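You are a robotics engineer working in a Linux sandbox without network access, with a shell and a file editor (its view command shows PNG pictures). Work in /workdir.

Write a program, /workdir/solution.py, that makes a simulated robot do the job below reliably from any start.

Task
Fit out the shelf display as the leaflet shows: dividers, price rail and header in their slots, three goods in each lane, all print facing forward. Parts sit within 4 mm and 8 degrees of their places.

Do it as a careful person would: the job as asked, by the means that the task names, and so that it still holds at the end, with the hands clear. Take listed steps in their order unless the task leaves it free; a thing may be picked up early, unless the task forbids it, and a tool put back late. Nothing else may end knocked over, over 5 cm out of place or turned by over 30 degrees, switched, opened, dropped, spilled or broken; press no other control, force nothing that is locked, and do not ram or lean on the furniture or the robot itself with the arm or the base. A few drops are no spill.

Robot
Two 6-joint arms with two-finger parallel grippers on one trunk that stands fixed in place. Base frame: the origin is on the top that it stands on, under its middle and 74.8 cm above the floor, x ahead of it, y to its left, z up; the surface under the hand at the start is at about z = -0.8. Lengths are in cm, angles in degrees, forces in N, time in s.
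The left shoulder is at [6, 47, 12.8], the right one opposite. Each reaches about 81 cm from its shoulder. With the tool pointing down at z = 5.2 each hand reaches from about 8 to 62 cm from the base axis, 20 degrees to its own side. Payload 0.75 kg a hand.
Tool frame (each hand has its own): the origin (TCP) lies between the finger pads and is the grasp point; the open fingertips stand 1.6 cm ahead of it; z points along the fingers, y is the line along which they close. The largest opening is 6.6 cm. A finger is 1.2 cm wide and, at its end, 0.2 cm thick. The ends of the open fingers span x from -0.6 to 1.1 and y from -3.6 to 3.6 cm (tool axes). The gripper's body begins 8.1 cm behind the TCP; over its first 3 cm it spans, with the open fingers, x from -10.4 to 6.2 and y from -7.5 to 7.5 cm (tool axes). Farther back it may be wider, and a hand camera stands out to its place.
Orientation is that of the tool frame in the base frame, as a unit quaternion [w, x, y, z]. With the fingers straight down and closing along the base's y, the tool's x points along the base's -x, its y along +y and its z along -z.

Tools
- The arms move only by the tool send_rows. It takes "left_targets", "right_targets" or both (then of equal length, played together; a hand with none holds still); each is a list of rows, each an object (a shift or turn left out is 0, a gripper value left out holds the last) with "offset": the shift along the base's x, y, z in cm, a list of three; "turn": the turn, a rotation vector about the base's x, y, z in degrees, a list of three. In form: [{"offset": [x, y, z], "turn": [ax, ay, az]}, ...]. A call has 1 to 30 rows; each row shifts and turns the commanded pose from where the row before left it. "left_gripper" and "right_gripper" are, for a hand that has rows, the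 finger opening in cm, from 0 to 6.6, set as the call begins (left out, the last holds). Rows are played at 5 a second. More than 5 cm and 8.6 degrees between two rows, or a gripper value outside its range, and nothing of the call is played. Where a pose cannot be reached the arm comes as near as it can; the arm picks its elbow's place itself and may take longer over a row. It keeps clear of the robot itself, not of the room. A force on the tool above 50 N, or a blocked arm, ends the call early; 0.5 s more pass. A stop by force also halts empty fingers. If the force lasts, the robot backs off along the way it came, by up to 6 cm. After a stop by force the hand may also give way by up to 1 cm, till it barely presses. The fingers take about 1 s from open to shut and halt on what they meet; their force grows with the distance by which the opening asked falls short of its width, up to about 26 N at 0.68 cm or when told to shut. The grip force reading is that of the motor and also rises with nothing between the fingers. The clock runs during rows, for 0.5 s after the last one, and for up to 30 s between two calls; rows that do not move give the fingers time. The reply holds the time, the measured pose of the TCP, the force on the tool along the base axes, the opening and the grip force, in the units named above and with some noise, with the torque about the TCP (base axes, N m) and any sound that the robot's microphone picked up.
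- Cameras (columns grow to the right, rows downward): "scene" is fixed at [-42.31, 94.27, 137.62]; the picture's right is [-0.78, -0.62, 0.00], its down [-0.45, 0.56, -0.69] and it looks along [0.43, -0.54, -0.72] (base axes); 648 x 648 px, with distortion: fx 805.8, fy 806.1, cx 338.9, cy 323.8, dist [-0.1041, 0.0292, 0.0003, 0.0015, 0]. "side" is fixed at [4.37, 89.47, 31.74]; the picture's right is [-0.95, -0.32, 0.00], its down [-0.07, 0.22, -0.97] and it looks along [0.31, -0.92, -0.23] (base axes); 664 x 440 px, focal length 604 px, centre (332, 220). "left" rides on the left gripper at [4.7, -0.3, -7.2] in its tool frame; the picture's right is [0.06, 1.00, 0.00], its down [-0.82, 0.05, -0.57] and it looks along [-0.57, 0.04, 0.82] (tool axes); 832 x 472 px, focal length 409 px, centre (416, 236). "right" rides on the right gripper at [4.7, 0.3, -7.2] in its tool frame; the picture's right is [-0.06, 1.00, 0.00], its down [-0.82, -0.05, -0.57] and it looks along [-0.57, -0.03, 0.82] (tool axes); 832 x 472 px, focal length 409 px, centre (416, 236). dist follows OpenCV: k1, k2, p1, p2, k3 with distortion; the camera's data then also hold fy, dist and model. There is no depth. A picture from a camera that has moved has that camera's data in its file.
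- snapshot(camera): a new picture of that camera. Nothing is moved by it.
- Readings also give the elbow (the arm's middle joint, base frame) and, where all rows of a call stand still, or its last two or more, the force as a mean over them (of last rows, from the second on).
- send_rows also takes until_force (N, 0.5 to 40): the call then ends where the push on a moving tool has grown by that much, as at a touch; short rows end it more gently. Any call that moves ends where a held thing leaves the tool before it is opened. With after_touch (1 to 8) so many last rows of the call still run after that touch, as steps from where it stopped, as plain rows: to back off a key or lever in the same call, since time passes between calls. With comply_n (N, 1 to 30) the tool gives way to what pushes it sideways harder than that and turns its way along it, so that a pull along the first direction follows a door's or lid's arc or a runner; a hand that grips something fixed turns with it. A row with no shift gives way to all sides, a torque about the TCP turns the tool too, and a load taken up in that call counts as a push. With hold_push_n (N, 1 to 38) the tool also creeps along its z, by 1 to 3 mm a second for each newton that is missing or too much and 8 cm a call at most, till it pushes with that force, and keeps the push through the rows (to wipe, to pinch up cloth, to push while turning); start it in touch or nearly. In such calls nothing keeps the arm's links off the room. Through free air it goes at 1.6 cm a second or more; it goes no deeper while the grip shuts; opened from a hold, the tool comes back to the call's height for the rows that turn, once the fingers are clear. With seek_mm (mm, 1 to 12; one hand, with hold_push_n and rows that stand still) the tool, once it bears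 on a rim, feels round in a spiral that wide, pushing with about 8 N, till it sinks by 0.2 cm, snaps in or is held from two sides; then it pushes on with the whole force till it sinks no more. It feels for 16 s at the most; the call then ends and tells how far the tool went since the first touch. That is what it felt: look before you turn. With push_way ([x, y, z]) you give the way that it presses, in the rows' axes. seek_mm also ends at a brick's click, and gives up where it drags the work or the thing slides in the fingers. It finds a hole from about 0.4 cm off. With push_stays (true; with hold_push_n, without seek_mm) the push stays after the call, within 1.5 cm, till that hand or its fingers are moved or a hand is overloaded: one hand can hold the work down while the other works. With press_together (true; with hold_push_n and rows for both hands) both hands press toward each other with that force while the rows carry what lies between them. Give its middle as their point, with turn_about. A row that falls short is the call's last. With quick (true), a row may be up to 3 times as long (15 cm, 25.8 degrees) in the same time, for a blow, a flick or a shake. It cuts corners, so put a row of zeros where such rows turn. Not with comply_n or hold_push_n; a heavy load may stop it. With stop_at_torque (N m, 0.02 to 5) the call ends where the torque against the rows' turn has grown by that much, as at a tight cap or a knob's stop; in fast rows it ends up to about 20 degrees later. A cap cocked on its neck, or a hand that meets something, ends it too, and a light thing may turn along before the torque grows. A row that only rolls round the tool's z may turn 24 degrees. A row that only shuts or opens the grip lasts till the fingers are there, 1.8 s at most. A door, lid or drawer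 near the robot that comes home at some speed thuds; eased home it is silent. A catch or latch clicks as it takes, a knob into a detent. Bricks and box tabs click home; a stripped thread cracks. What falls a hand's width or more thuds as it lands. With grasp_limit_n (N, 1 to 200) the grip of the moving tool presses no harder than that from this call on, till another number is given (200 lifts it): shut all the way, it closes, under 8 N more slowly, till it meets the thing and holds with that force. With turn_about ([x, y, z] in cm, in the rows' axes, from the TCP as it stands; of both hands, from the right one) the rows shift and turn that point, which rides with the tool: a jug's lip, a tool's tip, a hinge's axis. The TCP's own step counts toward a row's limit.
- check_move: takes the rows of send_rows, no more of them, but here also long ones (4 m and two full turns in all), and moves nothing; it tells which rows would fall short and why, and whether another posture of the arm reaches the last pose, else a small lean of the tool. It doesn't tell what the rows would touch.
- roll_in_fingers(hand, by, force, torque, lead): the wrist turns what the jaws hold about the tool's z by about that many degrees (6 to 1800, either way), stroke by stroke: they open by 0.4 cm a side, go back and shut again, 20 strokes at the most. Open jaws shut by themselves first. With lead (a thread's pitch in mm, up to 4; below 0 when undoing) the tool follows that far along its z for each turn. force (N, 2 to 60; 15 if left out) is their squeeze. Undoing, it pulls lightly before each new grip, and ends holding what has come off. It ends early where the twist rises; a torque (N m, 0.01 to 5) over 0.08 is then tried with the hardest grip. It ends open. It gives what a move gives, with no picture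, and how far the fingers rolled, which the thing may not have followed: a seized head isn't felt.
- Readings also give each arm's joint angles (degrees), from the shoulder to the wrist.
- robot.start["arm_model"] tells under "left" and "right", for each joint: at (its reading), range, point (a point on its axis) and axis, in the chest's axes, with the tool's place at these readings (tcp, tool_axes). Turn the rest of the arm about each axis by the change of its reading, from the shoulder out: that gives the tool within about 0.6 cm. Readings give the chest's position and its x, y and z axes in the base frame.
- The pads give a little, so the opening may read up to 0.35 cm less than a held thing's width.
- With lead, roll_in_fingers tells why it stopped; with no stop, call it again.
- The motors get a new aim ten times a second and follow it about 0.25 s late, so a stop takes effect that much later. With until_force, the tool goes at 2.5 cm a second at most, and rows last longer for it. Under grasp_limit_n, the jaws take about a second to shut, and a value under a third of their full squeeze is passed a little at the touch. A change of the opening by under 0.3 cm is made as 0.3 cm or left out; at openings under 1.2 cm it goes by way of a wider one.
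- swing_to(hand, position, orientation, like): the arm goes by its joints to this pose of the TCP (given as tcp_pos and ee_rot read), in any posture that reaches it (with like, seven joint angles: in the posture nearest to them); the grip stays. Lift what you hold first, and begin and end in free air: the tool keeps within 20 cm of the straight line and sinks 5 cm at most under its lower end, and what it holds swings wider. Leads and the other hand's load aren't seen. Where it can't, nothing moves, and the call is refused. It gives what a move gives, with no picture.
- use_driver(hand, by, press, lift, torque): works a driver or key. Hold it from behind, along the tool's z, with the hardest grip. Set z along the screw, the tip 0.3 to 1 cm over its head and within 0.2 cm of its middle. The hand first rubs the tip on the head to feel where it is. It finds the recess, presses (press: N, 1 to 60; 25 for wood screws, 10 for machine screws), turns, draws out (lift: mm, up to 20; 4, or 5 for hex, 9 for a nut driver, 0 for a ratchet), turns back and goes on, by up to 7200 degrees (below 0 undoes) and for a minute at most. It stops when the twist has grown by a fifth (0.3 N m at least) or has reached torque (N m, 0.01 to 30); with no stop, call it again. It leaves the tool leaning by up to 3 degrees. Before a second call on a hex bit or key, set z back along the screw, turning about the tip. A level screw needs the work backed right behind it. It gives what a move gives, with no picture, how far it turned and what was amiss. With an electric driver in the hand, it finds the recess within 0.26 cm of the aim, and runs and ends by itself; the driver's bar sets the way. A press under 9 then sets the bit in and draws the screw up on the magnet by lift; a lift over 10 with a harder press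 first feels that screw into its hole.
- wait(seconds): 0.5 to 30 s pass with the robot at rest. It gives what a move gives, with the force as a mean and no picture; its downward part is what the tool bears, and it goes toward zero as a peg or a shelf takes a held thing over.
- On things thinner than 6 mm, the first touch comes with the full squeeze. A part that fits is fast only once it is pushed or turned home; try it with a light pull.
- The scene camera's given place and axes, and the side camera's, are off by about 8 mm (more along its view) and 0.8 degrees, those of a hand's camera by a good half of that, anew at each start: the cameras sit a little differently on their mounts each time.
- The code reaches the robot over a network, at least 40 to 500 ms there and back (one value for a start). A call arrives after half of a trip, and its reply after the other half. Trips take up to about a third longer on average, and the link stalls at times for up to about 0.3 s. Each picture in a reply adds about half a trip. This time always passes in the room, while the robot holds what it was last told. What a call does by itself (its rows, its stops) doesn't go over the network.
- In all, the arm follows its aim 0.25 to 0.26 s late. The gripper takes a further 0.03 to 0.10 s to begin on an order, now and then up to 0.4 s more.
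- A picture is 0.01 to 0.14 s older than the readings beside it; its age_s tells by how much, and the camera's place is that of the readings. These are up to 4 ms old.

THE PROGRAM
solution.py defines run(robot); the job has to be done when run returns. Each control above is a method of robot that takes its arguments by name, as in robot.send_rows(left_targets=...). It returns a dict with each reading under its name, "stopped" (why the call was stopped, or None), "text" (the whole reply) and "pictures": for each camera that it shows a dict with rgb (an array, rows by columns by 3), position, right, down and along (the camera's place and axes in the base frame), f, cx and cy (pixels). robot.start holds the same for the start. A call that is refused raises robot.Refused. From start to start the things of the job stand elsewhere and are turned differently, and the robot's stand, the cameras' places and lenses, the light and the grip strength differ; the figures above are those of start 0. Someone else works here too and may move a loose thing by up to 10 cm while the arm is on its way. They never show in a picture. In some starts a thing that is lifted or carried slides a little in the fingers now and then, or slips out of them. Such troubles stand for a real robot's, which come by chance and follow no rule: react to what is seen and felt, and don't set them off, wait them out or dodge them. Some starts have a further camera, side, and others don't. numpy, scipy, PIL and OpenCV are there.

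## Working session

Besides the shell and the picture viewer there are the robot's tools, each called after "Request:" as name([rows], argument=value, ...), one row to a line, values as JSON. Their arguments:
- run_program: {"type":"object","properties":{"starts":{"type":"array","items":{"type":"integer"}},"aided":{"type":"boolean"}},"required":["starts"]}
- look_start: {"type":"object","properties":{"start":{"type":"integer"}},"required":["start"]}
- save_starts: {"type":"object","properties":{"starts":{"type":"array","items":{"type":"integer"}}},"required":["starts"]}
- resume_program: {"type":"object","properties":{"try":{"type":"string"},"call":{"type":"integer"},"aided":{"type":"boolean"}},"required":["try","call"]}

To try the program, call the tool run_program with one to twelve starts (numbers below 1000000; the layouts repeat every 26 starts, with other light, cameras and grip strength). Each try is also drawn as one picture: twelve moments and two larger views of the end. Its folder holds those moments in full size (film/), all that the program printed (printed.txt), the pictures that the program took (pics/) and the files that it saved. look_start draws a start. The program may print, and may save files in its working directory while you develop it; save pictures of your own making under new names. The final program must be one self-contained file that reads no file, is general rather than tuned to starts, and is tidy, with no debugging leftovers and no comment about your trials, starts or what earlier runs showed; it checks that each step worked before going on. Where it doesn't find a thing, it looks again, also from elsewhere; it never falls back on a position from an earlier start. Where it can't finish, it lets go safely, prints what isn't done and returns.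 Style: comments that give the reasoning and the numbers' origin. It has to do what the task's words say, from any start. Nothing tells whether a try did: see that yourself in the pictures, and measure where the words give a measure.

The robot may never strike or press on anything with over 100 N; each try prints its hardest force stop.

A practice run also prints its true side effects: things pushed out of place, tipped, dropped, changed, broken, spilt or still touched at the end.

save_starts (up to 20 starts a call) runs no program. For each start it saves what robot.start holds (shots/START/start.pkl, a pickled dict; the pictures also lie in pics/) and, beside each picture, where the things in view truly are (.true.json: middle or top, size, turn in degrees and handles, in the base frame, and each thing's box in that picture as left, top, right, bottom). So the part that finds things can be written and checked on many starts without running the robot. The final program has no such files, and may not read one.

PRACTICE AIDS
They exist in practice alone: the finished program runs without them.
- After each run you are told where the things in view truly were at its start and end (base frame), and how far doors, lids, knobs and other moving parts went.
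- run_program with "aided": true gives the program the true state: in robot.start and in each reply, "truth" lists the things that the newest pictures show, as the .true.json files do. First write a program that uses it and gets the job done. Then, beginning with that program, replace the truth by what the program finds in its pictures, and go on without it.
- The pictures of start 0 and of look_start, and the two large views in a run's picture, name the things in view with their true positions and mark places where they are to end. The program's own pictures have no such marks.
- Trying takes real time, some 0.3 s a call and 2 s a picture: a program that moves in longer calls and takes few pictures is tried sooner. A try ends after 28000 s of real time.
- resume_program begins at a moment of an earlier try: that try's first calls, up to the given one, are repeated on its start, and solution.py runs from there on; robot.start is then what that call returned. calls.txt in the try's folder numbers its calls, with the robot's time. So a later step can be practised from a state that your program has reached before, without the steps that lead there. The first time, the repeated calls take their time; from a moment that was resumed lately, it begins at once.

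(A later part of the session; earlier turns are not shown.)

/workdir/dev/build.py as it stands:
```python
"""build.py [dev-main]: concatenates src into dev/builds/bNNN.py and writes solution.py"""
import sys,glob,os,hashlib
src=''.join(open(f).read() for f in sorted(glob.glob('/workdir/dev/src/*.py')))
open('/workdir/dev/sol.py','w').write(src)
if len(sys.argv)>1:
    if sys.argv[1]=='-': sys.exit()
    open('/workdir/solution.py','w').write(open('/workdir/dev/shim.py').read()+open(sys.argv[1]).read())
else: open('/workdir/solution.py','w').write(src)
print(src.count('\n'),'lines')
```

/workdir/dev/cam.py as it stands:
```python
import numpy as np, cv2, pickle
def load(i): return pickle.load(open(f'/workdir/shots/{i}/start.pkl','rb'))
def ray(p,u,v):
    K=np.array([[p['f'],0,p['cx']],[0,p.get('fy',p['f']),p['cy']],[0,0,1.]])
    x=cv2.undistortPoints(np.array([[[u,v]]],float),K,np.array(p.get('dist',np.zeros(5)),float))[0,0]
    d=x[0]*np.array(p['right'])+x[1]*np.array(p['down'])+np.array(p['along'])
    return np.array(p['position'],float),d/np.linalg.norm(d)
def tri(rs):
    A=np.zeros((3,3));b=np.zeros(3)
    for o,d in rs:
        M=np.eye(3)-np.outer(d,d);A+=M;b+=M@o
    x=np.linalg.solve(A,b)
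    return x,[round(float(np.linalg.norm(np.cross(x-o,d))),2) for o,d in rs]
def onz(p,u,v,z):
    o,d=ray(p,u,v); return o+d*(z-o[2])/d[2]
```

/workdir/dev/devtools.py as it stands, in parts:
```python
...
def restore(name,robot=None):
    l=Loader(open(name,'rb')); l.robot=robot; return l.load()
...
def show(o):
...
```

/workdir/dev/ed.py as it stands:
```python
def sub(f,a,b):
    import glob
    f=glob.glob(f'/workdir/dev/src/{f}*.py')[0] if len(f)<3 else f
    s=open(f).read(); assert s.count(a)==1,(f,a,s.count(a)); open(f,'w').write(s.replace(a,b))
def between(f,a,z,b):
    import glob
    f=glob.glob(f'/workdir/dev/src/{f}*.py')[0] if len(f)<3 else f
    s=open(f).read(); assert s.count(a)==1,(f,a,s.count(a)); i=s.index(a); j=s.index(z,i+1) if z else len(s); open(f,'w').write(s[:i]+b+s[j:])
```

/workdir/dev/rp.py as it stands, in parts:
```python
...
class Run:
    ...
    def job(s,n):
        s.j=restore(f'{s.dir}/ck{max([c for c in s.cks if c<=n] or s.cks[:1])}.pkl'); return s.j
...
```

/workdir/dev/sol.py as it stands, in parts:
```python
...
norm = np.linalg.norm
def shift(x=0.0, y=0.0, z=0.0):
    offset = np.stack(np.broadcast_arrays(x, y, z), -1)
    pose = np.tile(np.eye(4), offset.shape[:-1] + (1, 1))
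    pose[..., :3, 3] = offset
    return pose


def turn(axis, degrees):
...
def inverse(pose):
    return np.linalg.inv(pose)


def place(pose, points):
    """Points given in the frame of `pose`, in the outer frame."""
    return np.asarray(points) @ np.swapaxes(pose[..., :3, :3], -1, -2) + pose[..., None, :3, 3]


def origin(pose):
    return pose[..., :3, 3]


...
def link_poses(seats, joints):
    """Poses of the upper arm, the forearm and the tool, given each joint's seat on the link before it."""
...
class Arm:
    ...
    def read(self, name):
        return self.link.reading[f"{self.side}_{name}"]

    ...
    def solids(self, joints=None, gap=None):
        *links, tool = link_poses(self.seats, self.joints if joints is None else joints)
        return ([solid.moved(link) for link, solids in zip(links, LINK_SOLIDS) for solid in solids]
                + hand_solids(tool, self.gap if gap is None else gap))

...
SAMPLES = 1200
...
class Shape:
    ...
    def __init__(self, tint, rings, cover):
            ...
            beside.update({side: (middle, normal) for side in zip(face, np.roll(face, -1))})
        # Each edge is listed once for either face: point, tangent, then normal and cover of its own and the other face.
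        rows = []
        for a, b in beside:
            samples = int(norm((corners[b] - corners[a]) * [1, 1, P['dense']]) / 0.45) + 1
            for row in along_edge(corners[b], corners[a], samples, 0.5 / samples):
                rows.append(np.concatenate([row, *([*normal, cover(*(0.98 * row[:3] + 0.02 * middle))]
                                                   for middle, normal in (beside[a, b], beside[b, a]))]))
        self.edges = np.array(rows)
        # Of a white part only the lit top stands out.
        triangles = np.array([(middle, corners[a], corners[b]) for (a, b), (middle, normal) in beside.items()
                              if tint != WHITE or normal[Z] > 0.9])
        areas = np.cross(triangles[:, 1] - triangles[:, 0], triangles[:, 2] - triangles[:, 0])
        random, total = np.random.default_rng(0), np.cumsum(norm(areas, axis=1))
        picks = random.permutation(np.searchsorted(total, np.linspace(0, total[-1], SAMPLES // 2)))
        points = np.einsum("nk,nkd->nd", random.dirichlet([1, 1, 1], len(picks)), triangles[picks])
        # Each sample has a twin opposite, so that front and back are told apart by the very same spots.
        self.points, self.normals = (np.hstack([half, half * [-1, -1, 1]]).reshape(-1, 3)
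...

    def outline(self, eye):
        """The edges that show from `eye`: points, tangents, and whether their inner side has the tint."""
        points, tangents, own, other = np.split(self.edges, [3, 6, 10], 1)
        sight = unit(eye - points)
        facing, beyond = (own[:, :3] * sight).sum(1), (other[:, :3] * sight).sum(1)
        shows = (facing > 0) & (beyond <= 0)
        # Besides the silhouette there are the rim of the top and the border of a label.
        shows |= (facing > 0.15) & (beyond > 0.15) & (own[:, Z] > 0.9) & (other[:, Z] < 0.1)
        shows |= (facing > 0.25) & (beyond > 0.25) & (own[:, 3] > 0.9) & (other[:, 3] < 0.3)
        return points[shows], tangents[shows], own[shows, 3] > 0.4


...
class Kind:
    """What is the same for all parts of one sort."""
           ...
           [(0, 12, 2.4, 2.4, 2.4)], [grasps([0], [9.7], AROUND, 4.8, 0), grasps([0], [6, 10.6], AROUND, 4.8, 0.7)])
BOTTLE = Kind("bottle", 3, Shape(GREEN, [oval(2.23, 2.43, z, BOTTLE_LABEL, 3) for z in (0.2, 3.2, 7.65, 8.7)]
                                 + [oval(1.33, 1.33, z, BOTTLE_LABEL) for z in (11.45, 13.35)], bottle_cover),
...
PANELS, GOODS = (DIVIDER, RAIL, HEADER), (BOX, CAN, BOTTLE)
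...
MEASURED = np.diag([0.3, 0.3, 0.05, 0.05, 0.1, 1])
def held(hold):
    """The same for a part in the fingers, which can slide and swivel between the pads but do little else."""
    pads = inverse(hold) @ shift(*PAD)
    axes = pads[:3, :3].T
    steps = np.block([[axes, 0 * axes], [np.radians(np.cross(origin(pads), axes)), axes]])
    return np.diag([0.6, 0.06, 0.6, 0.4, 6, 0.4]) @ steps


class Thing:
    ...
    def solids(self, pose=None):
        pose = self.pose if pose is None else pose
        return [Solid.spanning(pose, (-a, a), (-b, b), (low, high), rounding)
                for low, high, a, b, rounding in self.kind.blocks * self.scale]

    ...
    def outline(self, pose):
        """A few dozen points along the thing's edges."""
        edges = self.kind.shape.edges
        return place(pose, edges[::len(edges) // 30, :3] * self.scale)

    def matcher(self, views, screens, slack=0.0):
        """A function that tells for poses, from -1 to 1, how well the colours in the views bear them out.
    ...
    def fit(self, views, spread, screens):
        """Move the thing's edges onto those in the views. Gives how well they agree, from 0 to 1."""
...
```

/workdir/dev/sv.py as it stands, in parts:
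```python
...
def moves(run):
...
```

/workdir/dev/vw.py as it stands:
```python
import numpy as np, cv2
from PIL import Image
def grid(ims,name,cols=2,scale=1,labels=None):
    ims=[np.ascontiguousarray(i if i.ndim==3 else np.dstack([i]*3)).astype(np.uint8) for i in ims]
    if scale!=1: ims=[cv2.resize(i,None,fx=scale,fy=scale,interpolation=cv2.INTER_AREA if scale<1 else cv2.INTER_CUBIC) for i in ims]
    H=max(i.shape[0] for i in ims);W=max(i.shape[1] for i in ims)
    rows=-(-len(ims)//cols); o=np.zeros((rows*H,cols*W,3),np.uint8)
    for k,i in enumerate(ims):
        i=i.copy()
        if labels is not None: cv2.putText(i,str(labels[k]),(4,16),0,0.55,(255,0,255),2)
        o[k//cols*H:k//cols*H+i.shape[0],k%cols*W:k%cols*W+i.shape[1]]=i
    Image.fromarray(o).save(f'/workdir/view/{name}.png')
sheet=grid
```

View /workdir/view/a.png

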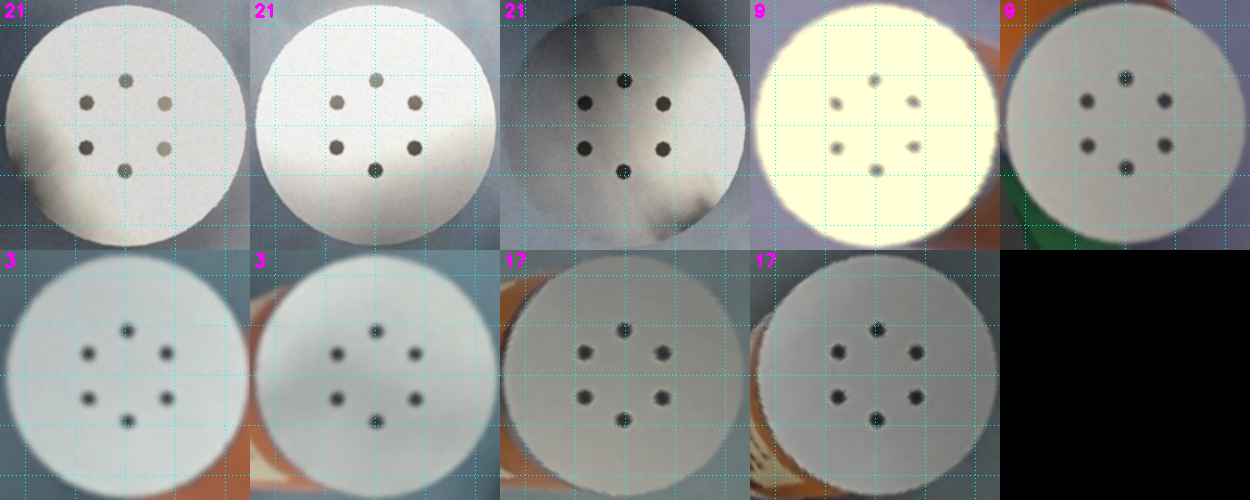

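```bash
cd /workdir/dev; python - <<'EOF'
from ed import *
sub('f','''    def outline(self, eye):''','''    def pierce(self, middles, radius):
        """Add the rims of small dark holes in the top."""
        rims = (shift(*middles.T)[:, None] @ turn(Z, np.arange(0, 360, 45)) @ shift(radius)).reshape(-1, 4, 4)
        self.edges = np.vstack([self.edges, *([*origin(rim), *rim[:3, Y], 0, 0, 1, 0, 0, 0, -1, 0] for rim in rims)])

    def outline(self, eye):''')
sub('f','BOTTLE = Kind(','''CAN.shape.pierce(origin(turn(Z, np.arange(30, 360, 60)) @ shift(0.9, 0, 11.97)), 0.15)  # they show how it is turned
BOTTLE = Kind(''')
sub('f','ns=50','ns=35')
sub('f','self.edges = np.array(rows)','self.edges = np.array(rows)\n        self.rim = self.edges[::len(rows) // 30, :3]')
sub('f','''        edges = self.kind.shape.edges
        return place(pose, edges[::len(edges) // 30, :3] * self.scale)''','''        return place(pose, self.kind.shape.rim * self.scale)''')
EOF
python build.py -; python ev.py v=3 kick=.7 only="can|box|bottle"; python ev.py v=3 kick=0 | grep -v "^start21 \(39\|10\|87\)"
```

```text
start21 734 bottle measure_hold [-1.  -0.  -0.1  0.9  2.2] [0.34 0.34]
start21 753 bottle inspect [  0.8   0.8  -0.3 153.4   0.3] [0.19 0.01]
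start21 782 can measure_hold [8.2 4.3 5.8 1.7 9.1] [0.13 0.13]
bottle inspect             6 rms [ 0.6  0.4  0.5 62.7  0.3] max [  1.1   0.8   1.1 153.4   0.3] merit [0.19 0.48] lead 0.006
bottle last_look           3 rms [0.2 0.3 0.4 0.5 0.2] max [0.3 0.4 0.5 0.6 0.3] merit [0.2  0.24] lead 0.203
bottle measure_hold        6 rms [0.7 0.3 0.5 0.7 1.2] max [1.  0.6 1.2 1.1 2.2] merit [0.12 0.33] lead 0.121
box inspect                7 rms [0.6 1.  0.6 0.9 0.2] max [1.4 2.4 0.8 1.2 0.3] merit [0.52 0.58] lead 0.021
box last_look              4 rms [0.7 1.  0.4 0.6 0.2] max [1.  1.9 0.4 0.9 0.3] merit [0.48 0.53] lead 0.479
box measure_hold           6 rms [0.7 0.7 0.9 1.1 0.6] max [1.4 1.3 1.3 2.1 0.9] merit [0.39 0.42] lead 0.393
can inspect                8 rms [0.4 0.4 0.5 0.8 0.2] max [0.8 0.7 0.6 1.5 0.3] merit [0.3  0.41] lead 0.015
can last_look              3 rms [0.4 0.4 0.3 0.3 0.2] max [0.6 0.7 0.3 0.6 0.2] merit [0.11 0.26] lead 0.107
can measure_hold           6 rms [3.4 1.8 2.4 1.  3.8] max [8.2 4.3 5.8 1.7 9.1] merit [0.13 0.33] lead 0.125
None kick 0.7 >2.5mm 2 >5mm 1 median 0.76 time 16
start17 299 divider last_look [ 0.3  3.3 -0.   0.1  1.3] [0.8 0.8]
start3 66 divider last_look [-0.4 -6.4 -0.1 -0.8  0.5] [0.64 0.64]
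start7 68 divider inspect [-1.6  0.5  4.4  0.1  0.3] [0.71 0.71]
start7 181 divider measure_hold [-0.5  0.9 -1.4 -0.5  2.2] [0.4 0.4]
start7 300 divider inspect [ 3.2  0.5 -0.7 -0.2  0.5] [0.69 0.69]
start7 415 price rail measure_hold [ 1.3 -2.7 -0.7  0.1 -0.2] [0.48 0.48]
start7 428 price rail measure_hold [ 0.4 -3.2 -0.2 -0.3 -0.1] [0.44 0.44]
start7 434 price rail measure_hold [ 0.8 -3.2  0.4 -0.5  0.3] [0.48 0.48]
start7 440 price rail measure_hold [ 0.8 -3.1  0.3 -0.3 -0.1] [0.47 0.47]
start7 447 price rail measure_hold [ 0.6 -3.2  0.  -0.1 -0.5] [0.45 0.45]
bottle inspect             6 rms [0.7 0.3 0.5 1.4 0.3] max [1.1 0.5 0.9 2.1 0.3] merit [0.33 0.48] lead 0.076
bottle last_look           3 rms [0.2 0.2 0.3 0.7 0.3] max [0.3 0.3 0.4 1.2 0.3] merit [0.2  0.24] lead 0.201
bottle measure_hold        6 rms [0.7 0.3 0.6 0.7 0.9] max [1.  0.5 1.2 1.1 1.9] merit [0.13 0.34] lead 0.132
box inspect                7 rms [0.8 0.9 0.5 1.2 0.2] max [1.8 2.1 0.8 2.5 0.3] merit [0.52 0.58] lead 0.022
box last_look              4 rms [0.7 1.  0.1 0.4 0.2] max [1.  1.9 0.2 0.5 0.2] merit [0.48 0.54] lead 0.479
box measure_hold           6 rms [0.7 0.6 1.1 1.  0.7] max [1.5 1.  1.5 2.  1. ] merit [0.39 0.42] lead 0.391
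can inspect                8 rms [0.5 0.3 0.5 0.8 0.2] max [0.7 0.5 0.6 1.8 0.3] merit [0.31 0.41] lead 0.005
can last_look              3 rms [0.4 0.4 0.1 0.3 0.2] max [0.6 0.7 0.2 0.4 0.2] merit [0.11 0.26] lead 0.108
can measure_hold           6 rms [0.8 0.3 0.4 1.  0.5] max [1.5 0.6 0.7 1.7 0.8] merit [0.15 0.33] lead 0.148
divider inspect           43 rms [0.8 0.8 0.9 0.3 0.5] max [3.2 1.8 4.4 1.  1.2] merit [0.47 0.76] lead 0.466
divider last_look         30 rms [0.5 1.6 0.  0.4 0.5] max [1.3 6.4 0.1 0.8 1.3] merit [0.3  0.75] lead 0.302
divider measure_hold      95 rms [0.7 0.6 0.8 0.4 0.6] max [2.  1.9 1.9 1.5 2.2] merit [0.18 0.42] lead 0.179
header inspect             2 rms [0.5 1.  0.7 0.7 0.9] max [0.7 1.4 0.8 0.8 1.1] merit [0.47 0.58] lead 0.472
header last_look           3 rms [0.9 0.7 0.1 2.1 1.1] max [1.1 1.3 0.1 3.5 1.5] merit [0.1 0.2] lead 0.099
header measure_hold       23 rms [1.7 0.6 0.7 0.4 0.7] max [5.1 1.6 1.4 0.8 1.3] merit [0.33 0.36] lead 0.326
price rail inspect        11 rms [0.4 0.4 0.6 0.3 1.6] max [0.8 0.8 1.4 0.6 4.4] merit [0.29 0.57] lead 0.286
price rail last_look       9 rms [0.6 1.3 0.  0.4 1.5] max [1.  2.1 0.  0.6 4.1] merit [0.22 0.36] lead 0.223
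price rail measure_hold   23 rms [0.7 1.7 0.8 0.3 0.5] max [1.3 3.2 1.8 0.8 1. ] merit [0.44 0.48] lead 0.444
None kick 0.0 >2.5mm 17 >5mm 2 median 0.98 time 24
```

```bash
cd /workdir/dev; cat > t20.py <<'EOF'
import os; os.environ['OPENBLAS_NUM_THREADS']='1'
from rp import *
import collections
E=collections.defaultdict(list); rng=np.random.default_rng(0)
for f in sorted(glob.glob('/workdir/runs/*/cases.pkl')):
    for c in restore(f):
        if c['who']=='discover' or (c['run']=='022_start9' and c['n']>380) or (c['run']=='022_start21' and c['n']>868): continue
        if c['who']=='measure_hold' and c['kind'] in PANELS and rng.uniform()>.4: continue
        row=[]
        for d in (0,4,8):
            a=rng.uniform(0,6.28); T=Thing(c['kind'],c['old']@(shift(d*np.cos(a),d*np.sin(a)) if c['kind'] in GOODS else shift(d*.4,0)),c['scale']); P0=T.pose
            sp=held(inverse(c['tool'])@c['old']) if c['who']=='measure_hold' else MEASURED if c['who']=='last_look' else c['spread']
            ag=T.fit(c['views'],sp,c['screens']); m=T.matcher(c['views'],c['screens'])(T.pose,SAMPLES)
            row+=[ag,m] if d==0 or norm(origin(T.pose)-origin(c['old']))>1 else [0,-1]
        E[c['kind'].name,c['who']].append(row)
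for k,e in sorted(E.items()):
    e=np.array(e); q=lambda x:np.quantile(x,[0,.5,1]).round(2)
    print('%-24s'%' '.join(k),len(e),'edges',q(e[:,0]),'false',q(e[:,2::2]),'colour',q(e[:,1]),'false',q(e[:,3::2]))
EOF
python t20.py
```

```text
bottle inspect           6 edges [0.53 0.56 0.58] false [0.03 0.09 0.63] colour [0.22 0.44 0.57] false [-0.58 -0.42  0.22]
bottle last_look         3 edges [0.52 0.61 0.63] false [0.02 0.04 0.1 ] colour [0.05 0.06 0.08] false [-0.38 -0.14 -0.04]
bottle measure_hold      6 edges [0.39 0.42 0.51] false [0.   0.06 0.29] colour [0.03 0.3  0.45] false [-0.48 -0.32  0.27]
box inspect              7 edges [0.56 0.61 0.69] false [0.   0.12 0.3 ] colour [0.5  0.54 0.66] false [-1.   -0.31  0.43]
box last_look            4 edges [0.56 0.65 0.73] false [0.   0.02 0.17] colour [0.45 0.48 0.5 ] false [-0.55 -0.32 -0.03]
box measure_hold         6 edges [0.47 0.53 0.6 ] false [0.03 0.13 0.25] colour [0.33 0.37 0.55] false [-0.33 -0.18  0.16]
can inspect              8 edges [0.48 0.54 0.59] false [0.04 0.1  0.2 ] colour [0.19 0.34 0.41] false [-0.49 -0.21  0.04]
can last_look            3 edges [0.33 0.79 0.8 ] false [0.02 0.03 0.12] colour [-0. -0. -0.] false [-0.31 -0.04 -0.  ]
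can measure_hold         6 edges [0.37 0.6  0.68] false [0.02 0.09 0.17] colour [0.05 0.19 0.32] false [-0.35 -0.14  0.06]
divider inspect          46 edges [0.53 0.65 0.8 ] false [0.   0.   0.82] colour [0.48 0.85 0.91] false [-1.   -1.    0.88]
divider last_look        30 edges [0.54 0.75 0.89] false [0.   0.1  0.76] colour [0.16 0.78 0.88] false [-1.   -0.81  0.8 ]
divider measure_hold     31 edges [0.32 0.54 0.73] false [0.09 0.29 0.72] colour [0.17 0.44 0.77] false [-0.87  0.12  0.43]
header inspect           1 edges [0.66 0.66 0.66] false [0. 0. 0.] colour [0.71 0.71 0.71] false [-1. -1. -1.]
header last_look         2 edges [0.53 0.66 0.79] false [0.   0.01 0.04] colour [0.02 0.03 0.05] false [-1.   -0.05 -0.05]
header measure_hold      3 edges [0.49 0.49 0.55] false [0.18 0.19 0.22] colour [0.27 0.28 0.33] false [0.09 0.18 0.25]
price rail inspect       11 edges [0.64 0.72 0.73] false [0.   0.   0.31] colour [0.13 0.51 0.71] false [-1.   -1.   -0.02]
price rail last_look     9 edges [0.54 0.75 0.82] false [0.   0.   0.29] colour [0.02 0.17 0.22] false [-1.   -0.22  0.04]
price rail measure_hold  13 edges [0.46 0.68 0.73] false [0.08 0.2  0.75] colour [0.29 0.4  0.66] false [-0.6   0.09  0.73]
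```

```bash
cd /workdir/dev; cat sv.py; python - <<'EOF'
from rp import *
R=Run('022_start9'); j=R.job(636); s=j.scene; A=s.arms[1]
for n in range(633,638):
    name,a,r=R.log[n]
    if name=='send_rows':
        A.link.reading=r; print(n,list(a),A.joints,r['right_elbow'],show(A.tool),r['stopped'],[l for l in r['text'].split('\n') if 'heard' in l or 'lean' in l][:2])
print(show(s.bench)); A.link.reading=R.log[636][2]; print(place(inverse(s.bench),[A.read('elbow'),A.shoulder]))
EOF
```

```text
import sys,pickle,glob,re
sys.path.insert(0,'/workdir/dev')
import sol
from sol import *
from devtools import *
def moves(run):
    log=pickle.load(open(f'/workdir/runs/{run}/log.pkl','rb'))
    aim={};last={};out=[]
    def tool(r,s):
        p=shift(*r[s+'_tcp_pos']); p[:3,:3]=Rotation.from_quat(np.roll(r[s+'_ee_rot'],-1)).as_matrix(); return p
    SH={'left':np.array([6,47,12.8]),'right':np.array([6,-47,12.8])}
    for i,(n,name,a,r) in enumerate(log):
        if name=='swing_to':
            p=shift(*a['position']); p[:3,:3]=Rotation.from_quat(np.roll(a['orientation'],-1)).as_matrix(); aim[a['hand']]=p
        if name=='send_rows':
            s='left' if 'left_targets' in a else 'right'
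            if s in aim:
                p=aim[s].copy(); path=[]
                for row in a[s+'_targets']:
                    p[:3,3]+=row['offset']; p[:3,:3]=Rotation.from_rotvec(row['turn'],degrees=True).as_matrix()@p[:3,:3]; path.append(p.copy())
                later=next((x[3] for x in log[i+1:i+2] if s+'_tcp_pos' in x[3] and (s+'_targets' not in x[2])),None)
                out.append(dict(n=n,s=s,aim0=drawn_joints(SH[s],aim[s]),aim=drawn_joints(SH[s],p),q0=last[s],q=drawn_joints(SH[s],tool(r,s)),rows=len(path),gap=r[s+'_finger_gap'],
                   later=None if later is None else drawn_joints(SH[s],tool(later,s)),path=drawn_joints(SH[s],np.array(path)),F=r[s+'_force']))
                aim[s]=p
        if 'left_tcp_pos' in r:
            for s in SH: last[s]=drawn_joints(SH[s],tool(r,s))
    return out
if __name__=='__main__':
    for m in moves(sys.argv[1]):
        if m['s']==sys.argv[2] and m['n']>=int(sys.argv[3]) and m['rows']>1: print(m['n'],m['rows'],'q',m['q'][:3].round(0),'dq',(m['q']-m['q0'])[:3],'lead',(m['aim']-m['q']),'creep','' if m['later'] is None else (m['later']-m['q'])[:3])
634 ['left_targets'] [ 11.52 -37.67 115.25 -14.92 107.8  -81.5 ] [-7.42, -49.7, 40.21] <20.70 -48.82 27.44 h86.7 l164.3> None []
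636 ['right_targets'] [  17.51  -26.08  110.48  -24.58   81.4  -108.92] [-1.51, -49.4, 42.39] <34.22 -46.20 28.10 h151.9 l149.7> stopped in row 13 (right hand): the arm was blocked (upper arm on something outside); the commanded pose is now the measured one ['the right upper arm leant on something, up to 44 N']
637 ['right_targets'] [   4.69   -2.81   86.34    6.29   53.12 -160.86] [10.38, -46.61, 43.11] <53.68 -40.79 32.71 h-144.2 l134.0> None []
<33.76 -0.14 -0.05 h3.8 l0.0>
[[-38.49 -46.78  42.44]
 [-30.84 -44.89  12.85]]
```

View /workdir/runs/022_start9/own/000_scene.png

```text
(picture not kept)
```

```bash
cd /workdir/dev; sed -n 1,60p room.py | cut -c1-220; python - <<'EOF'
from rp import *
for st in (0,3,7,9,17,21):
    R=Run(f'022_start{st}'); s=R.job(0).scene; A=s.arms[1]; out=[]
    for n,(name,a,r) in R.log.items():
        if 'right_targets' in a:
            A.link.reading=r
            P=np.vstack([place(inverse(s.bench)@x.pose,np.array(list(itertools.product((-1,1),repeat=3)))*x.half) for x in A.solids()[:3]]); P=P[(P[:,2]>30)&(P[:,0]<-14)]
            if len(P): out.append((*P[P[:,1].argmin()].round(1).tolist(),n))
    print(st,place(inverse(s.bench),[A.shoulder]),sorted(out,key=lambda o:o[1])[:3])
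R=Run('022_start9')
for n in range(620,637):
    name,a,r=R.log[n]
    if 'right_targets' in a: print(n,len(a['right_targets']),r['right_joint angles'],r['right_force'],r['stopped'])
EOF
```

```text
from cam import *
from kin import *
from vw import *
import json,glob
def truth(i):
    T={}
    for f in glob.glob(f'/workdir/shots/{i}/pics/*.true.json'):
        for t in json.load(open(f))['things']: T[(t['name'],tuple(t['centre']))]=t
    return list(T.values())
def frame(i):
    T=truth(i); r=[t for t in T if t['name']=='price rail'][0]; D=sorted([t['centre'] for t in T if t['name']=='shelf divider'],key=lambda c:c[1])
    yaw=(np.degrees(np.arctan2(D[0][0]-D[-1][0],D[-1][1]-D[0][1]))+r['yaw']+90)/2
    C=np.array(r['centre'])-rz(yaw)@[7.3,29,0]; C[2]=r['foot_top_z'][0]-.5
    return C,yaw
def pj(p,P):
    c=(np.array(P,float)-p['position'])@np.array([p['right'],p['down'],p['along']]).T
    K=np.array([[p['f'],0,p['cx']],[0,p.get('fy',p['f']),p['cy']],[0,0,1.]])
    return cv2.projectPoints(c,np.zeros(3),np.zeros(3),K,np.array(p.get('dist',np.zeros(5)),float))[0][:,0]
if __name__=='__main__':
    ims=[];ids=[i for i in range(26) if i not in(12,)]
    for i in ids[:24]:
        C,yaw=frame(i); p=load(i)['pictures']['scene']; im=p['rgb'].copy()
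        # view of the plane y=-58 of the work frame
        X,Z=np.meshgrid(np.arange(50,-60,-1/3),np.arange(75,-5,-1/3))
        P=np.stack([X,X*0-58,Z],-1).reshape(-1,3)@rz(yaw).T+C
        uv=pj(p,P).reshape(*X.shape,2).astype('f')
        o=cv2.remap(im,uv[...,0],uv[...,1],cv2.INTER_LINEAR)
        for z in(0,35): o[(75-z)*3,::2]=(255,0,0)
        for x in(-20,40): o[::2,(50-x)*3]=(255,0,0)
        ims.append(o)
    grid(ims,'a',6,labels=ids)
0 [[-30.44 -46.78  13.61]] [(-28.0, -55.5, 45.9, 49), (-32.9, -55.0, 46.0, 42), (-27.9, -55.0, 46.0, 46)]
3 [[-32.74 -47.5   13.08]] [(-32.1, -55.5, 45.6, 62), (-38.3, -54.0, 45.4, 39), (-46.6, -53.5, 42.9, 37)]
7 [[-34.07 -39.4   12.98]] [(-21.5, -51.5, 41.4, 57), (-35.7, -48.6, 45.1, 35), (-34.8, -48.0, 45.3, 34)]
9 [[-30.84 -44.89  12.85]] [(-35.7, -56.3, 44.0, 162), (-35.4, -55.3, 44.4, 642), (-32.6, -55.2, 44.7, 626)]
17 [[-17.61 -39.88  12.87]] [(-23.7, -55.4, 41.8, 287), (-27.9, -55.3, 40.8, 258), (-35.4, -54.9, 37.0, 219)]
21 [[-27.92 -43.64  13.62]] [(-24.9, -56.0, 44.7, 56), (-27.5, -55.8, 45.0, 442), (-36.6, -55.4, 43.9, 761)]
621 22 [53.9, 3.1, 0.0, 71.0, 16.9, 70.3, 128.9] [-2.6, -2.9, -2.5] None
623 15 [24.3, 5.2, 0.0, 67.6, -1.8, 73.1, 154.8] [-4.0, -0.9, -1.8] None
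625 30 [81.4, -5.1, 0.0, 90.1, -3.9, 99.5, 67.6] [0.6, 3.9, 1.5] None
626 20 [114.5, -11.9, 0.0, 103.4, -5.6, 115.4, 16.3] [-1.7, 3.4, 0.3] None
628 27 [5.1, 3.0, 0.0, 79.5, -17.6, 107.5, -97.0] [-3.7, 0.5, -2.5] None
632 11 [11.4, -37.7, 0.0, 115.3, -14.9, 107.8, -81.6] [2.9, -1.0, 2.2] None
636 28 [17.5, -26.1, 0.0, 110.5, -24.6, 81.4, -108.9] [2.0, 1.2, 1.8] stopped in row 13 (right hand): the arm was blocked (upper arm on something outside); the commanded pose is now the measured one
```

```bash
cd /workdir/dev; python - <<'EOF'
from rp import *
import sv
R=Run('022_start9'); s=R.job(0).scene; A=s.arms[1]
C=np.array(list(itertools.product((-1,1),repeat=3)))
def worst(q,s,A):
    up=link_poses(A.seats,q)[0]
    P=place(inverse(s.bench)@up,[[x,y,z] for x in(-2,) for y in(-3,3) for z in (20,26,32)]+[[8,y,32] for y in (-4.5,4.5)]); P=P[(P[:,2]>30)&(P[:,0]<-14)]
    return P[P[:,1].argmin()].round(1).tolist() if len(P) else [0,0,0]
m=[m for m in sv.moves('022_start9') if m['n']==636][0]
for q in m['path'][8:16]: print(q,worst(q,s,A))
print(R.log[636][2]['text'][:900])
for st in (0,3,7,9,17,21):
    R=Run(f'022_start{st}'); s=R.job(0).scene; A=s.arms[1]
    print(st,sorted([(*min((worst(q,s,A) for q in m['path']),key=lambda o:o[1]),m['n']) for m in sv.moves(f'022_start{st}') if m['s']=='right'],key=lambda o:o[1])[:4])
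EOF
```

```text
[  18.32  -28.83  110.38  -22.53   86.86 -104.68] [-47.0, -51.9, 40.0]
[  19.23  -27.67  109.96  -23.45   84.16 -107.42] [-46.3, -52.0, 40.3]
[  20.14  -26.51  109.54  -24.37   81.46 -110.15] [-45.7, -52.1, 40.6]
[  21.05  -25.34  109.12  -25.29   78.76 -112.88] [-45.0, -52.1, 41.0]
[  21.96  -24.18  108.71  -26.21   76.07 -115.62] [-44.3, -52.2, 41.3]
[  22.87  -23.01  108.29  -27.13   73.37 -118.35] [-43.7, -52.2, 41.6]
[  23.78  -21.85  107.87  -28.05   70.67 -121.09] [-43.0, -52.2, 41.9]
[  24.69  -20.68  107.46  -28.97   67.97 -123.82] [-42.3, -52.1, 42.1]
t: 1427.9
left_tcp_pos: [18.81, 0.02, 22.86]
left_ee_rot: [0.347, 0.667, -0.649, -0.118]
left_force: [-0.1, -0.3, 0.9]
left_moment: [0.07, -0.05, -0.04]
left_finger_gap: 6.61
left_grasp_force: 0.0
left_joint angles: [58.5, 24.4, 0.0, 66.0, 42.9, 92.7, 151.0]
left_elbow: [15.3, 31.81, 37.71]
right_tcp_pos: [33.97, -46.79, 27.71]
right_ee_rot: [0.068, 0.868, -0.432, 0.235]
right_force: [2.0, 1.2, 1.8]
right_moment: [-0.01, -0.05, 0.04]
right_finger_gap: 6.55
right_grasp_force: 0.0
right_joint angles: [17.5, -26.1, 0.0, 110.5, -24.6, 81.4, -108.9]
right_elbow: [-1.51, -49.4, 42.39]
right joints allow a turn about the tool's z of: [280.0, -60.0]
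the right upper arm leant on something, up to 44 N
chest position: [-0.0, 0.01, 12.81]
chest axes: [[1.0, 0.0001, 0.0], [-0.0001, 1.0, 0.0], [0.0, 0.0, 1.0]]
hardest press of base, trunk or arm so far: 38 N
stops so far: 2, the hardest at 69 N
stoppe
0 [(-29.7, -54.1, 44.9, 49), (-31.1, -54.0, 45.0, 42), (-29.6, -53.7, 45.0, 46), (-29.7, -53.7, 45.0, 50)]
3 [(-33.4, -53.9, 44.6, 62), (-33.0, -53.5, 44.7, 64), (-35.2, -52.6, 44.7, 40), (-35.9, -52.5, 45.8, 37)]
7 [(-28.0, -51.0, 42.3, 59), (-21.3, -49.2, 40.7, 57), (-36.8, -46.9, 44.1, 35), (-36.5, -46.5, 44.2, 37)]
9 [(-36.7, -54.6, 43.0, 162), (-35.8, -54.3, 43.3, 163), (-30.6, -54.0, 43.7, 626), (-31.4, -53.5, 43.9, 628)]
17 [(-26.9, -53.3, 40.6, 287), (-28.5, -53.1, 40.1, 258), (-24.5, -52.9, 41.4, 289), (-35.2, -52.6, 36.7, 219)]
21 [(-29.1, -54.3, 44.1, 442), (-23.9, -54.1, 43.9, 56), (-41.1, -53.9, 41.3, 83), (-24.6, -53.7, 44.1, 58)]
```

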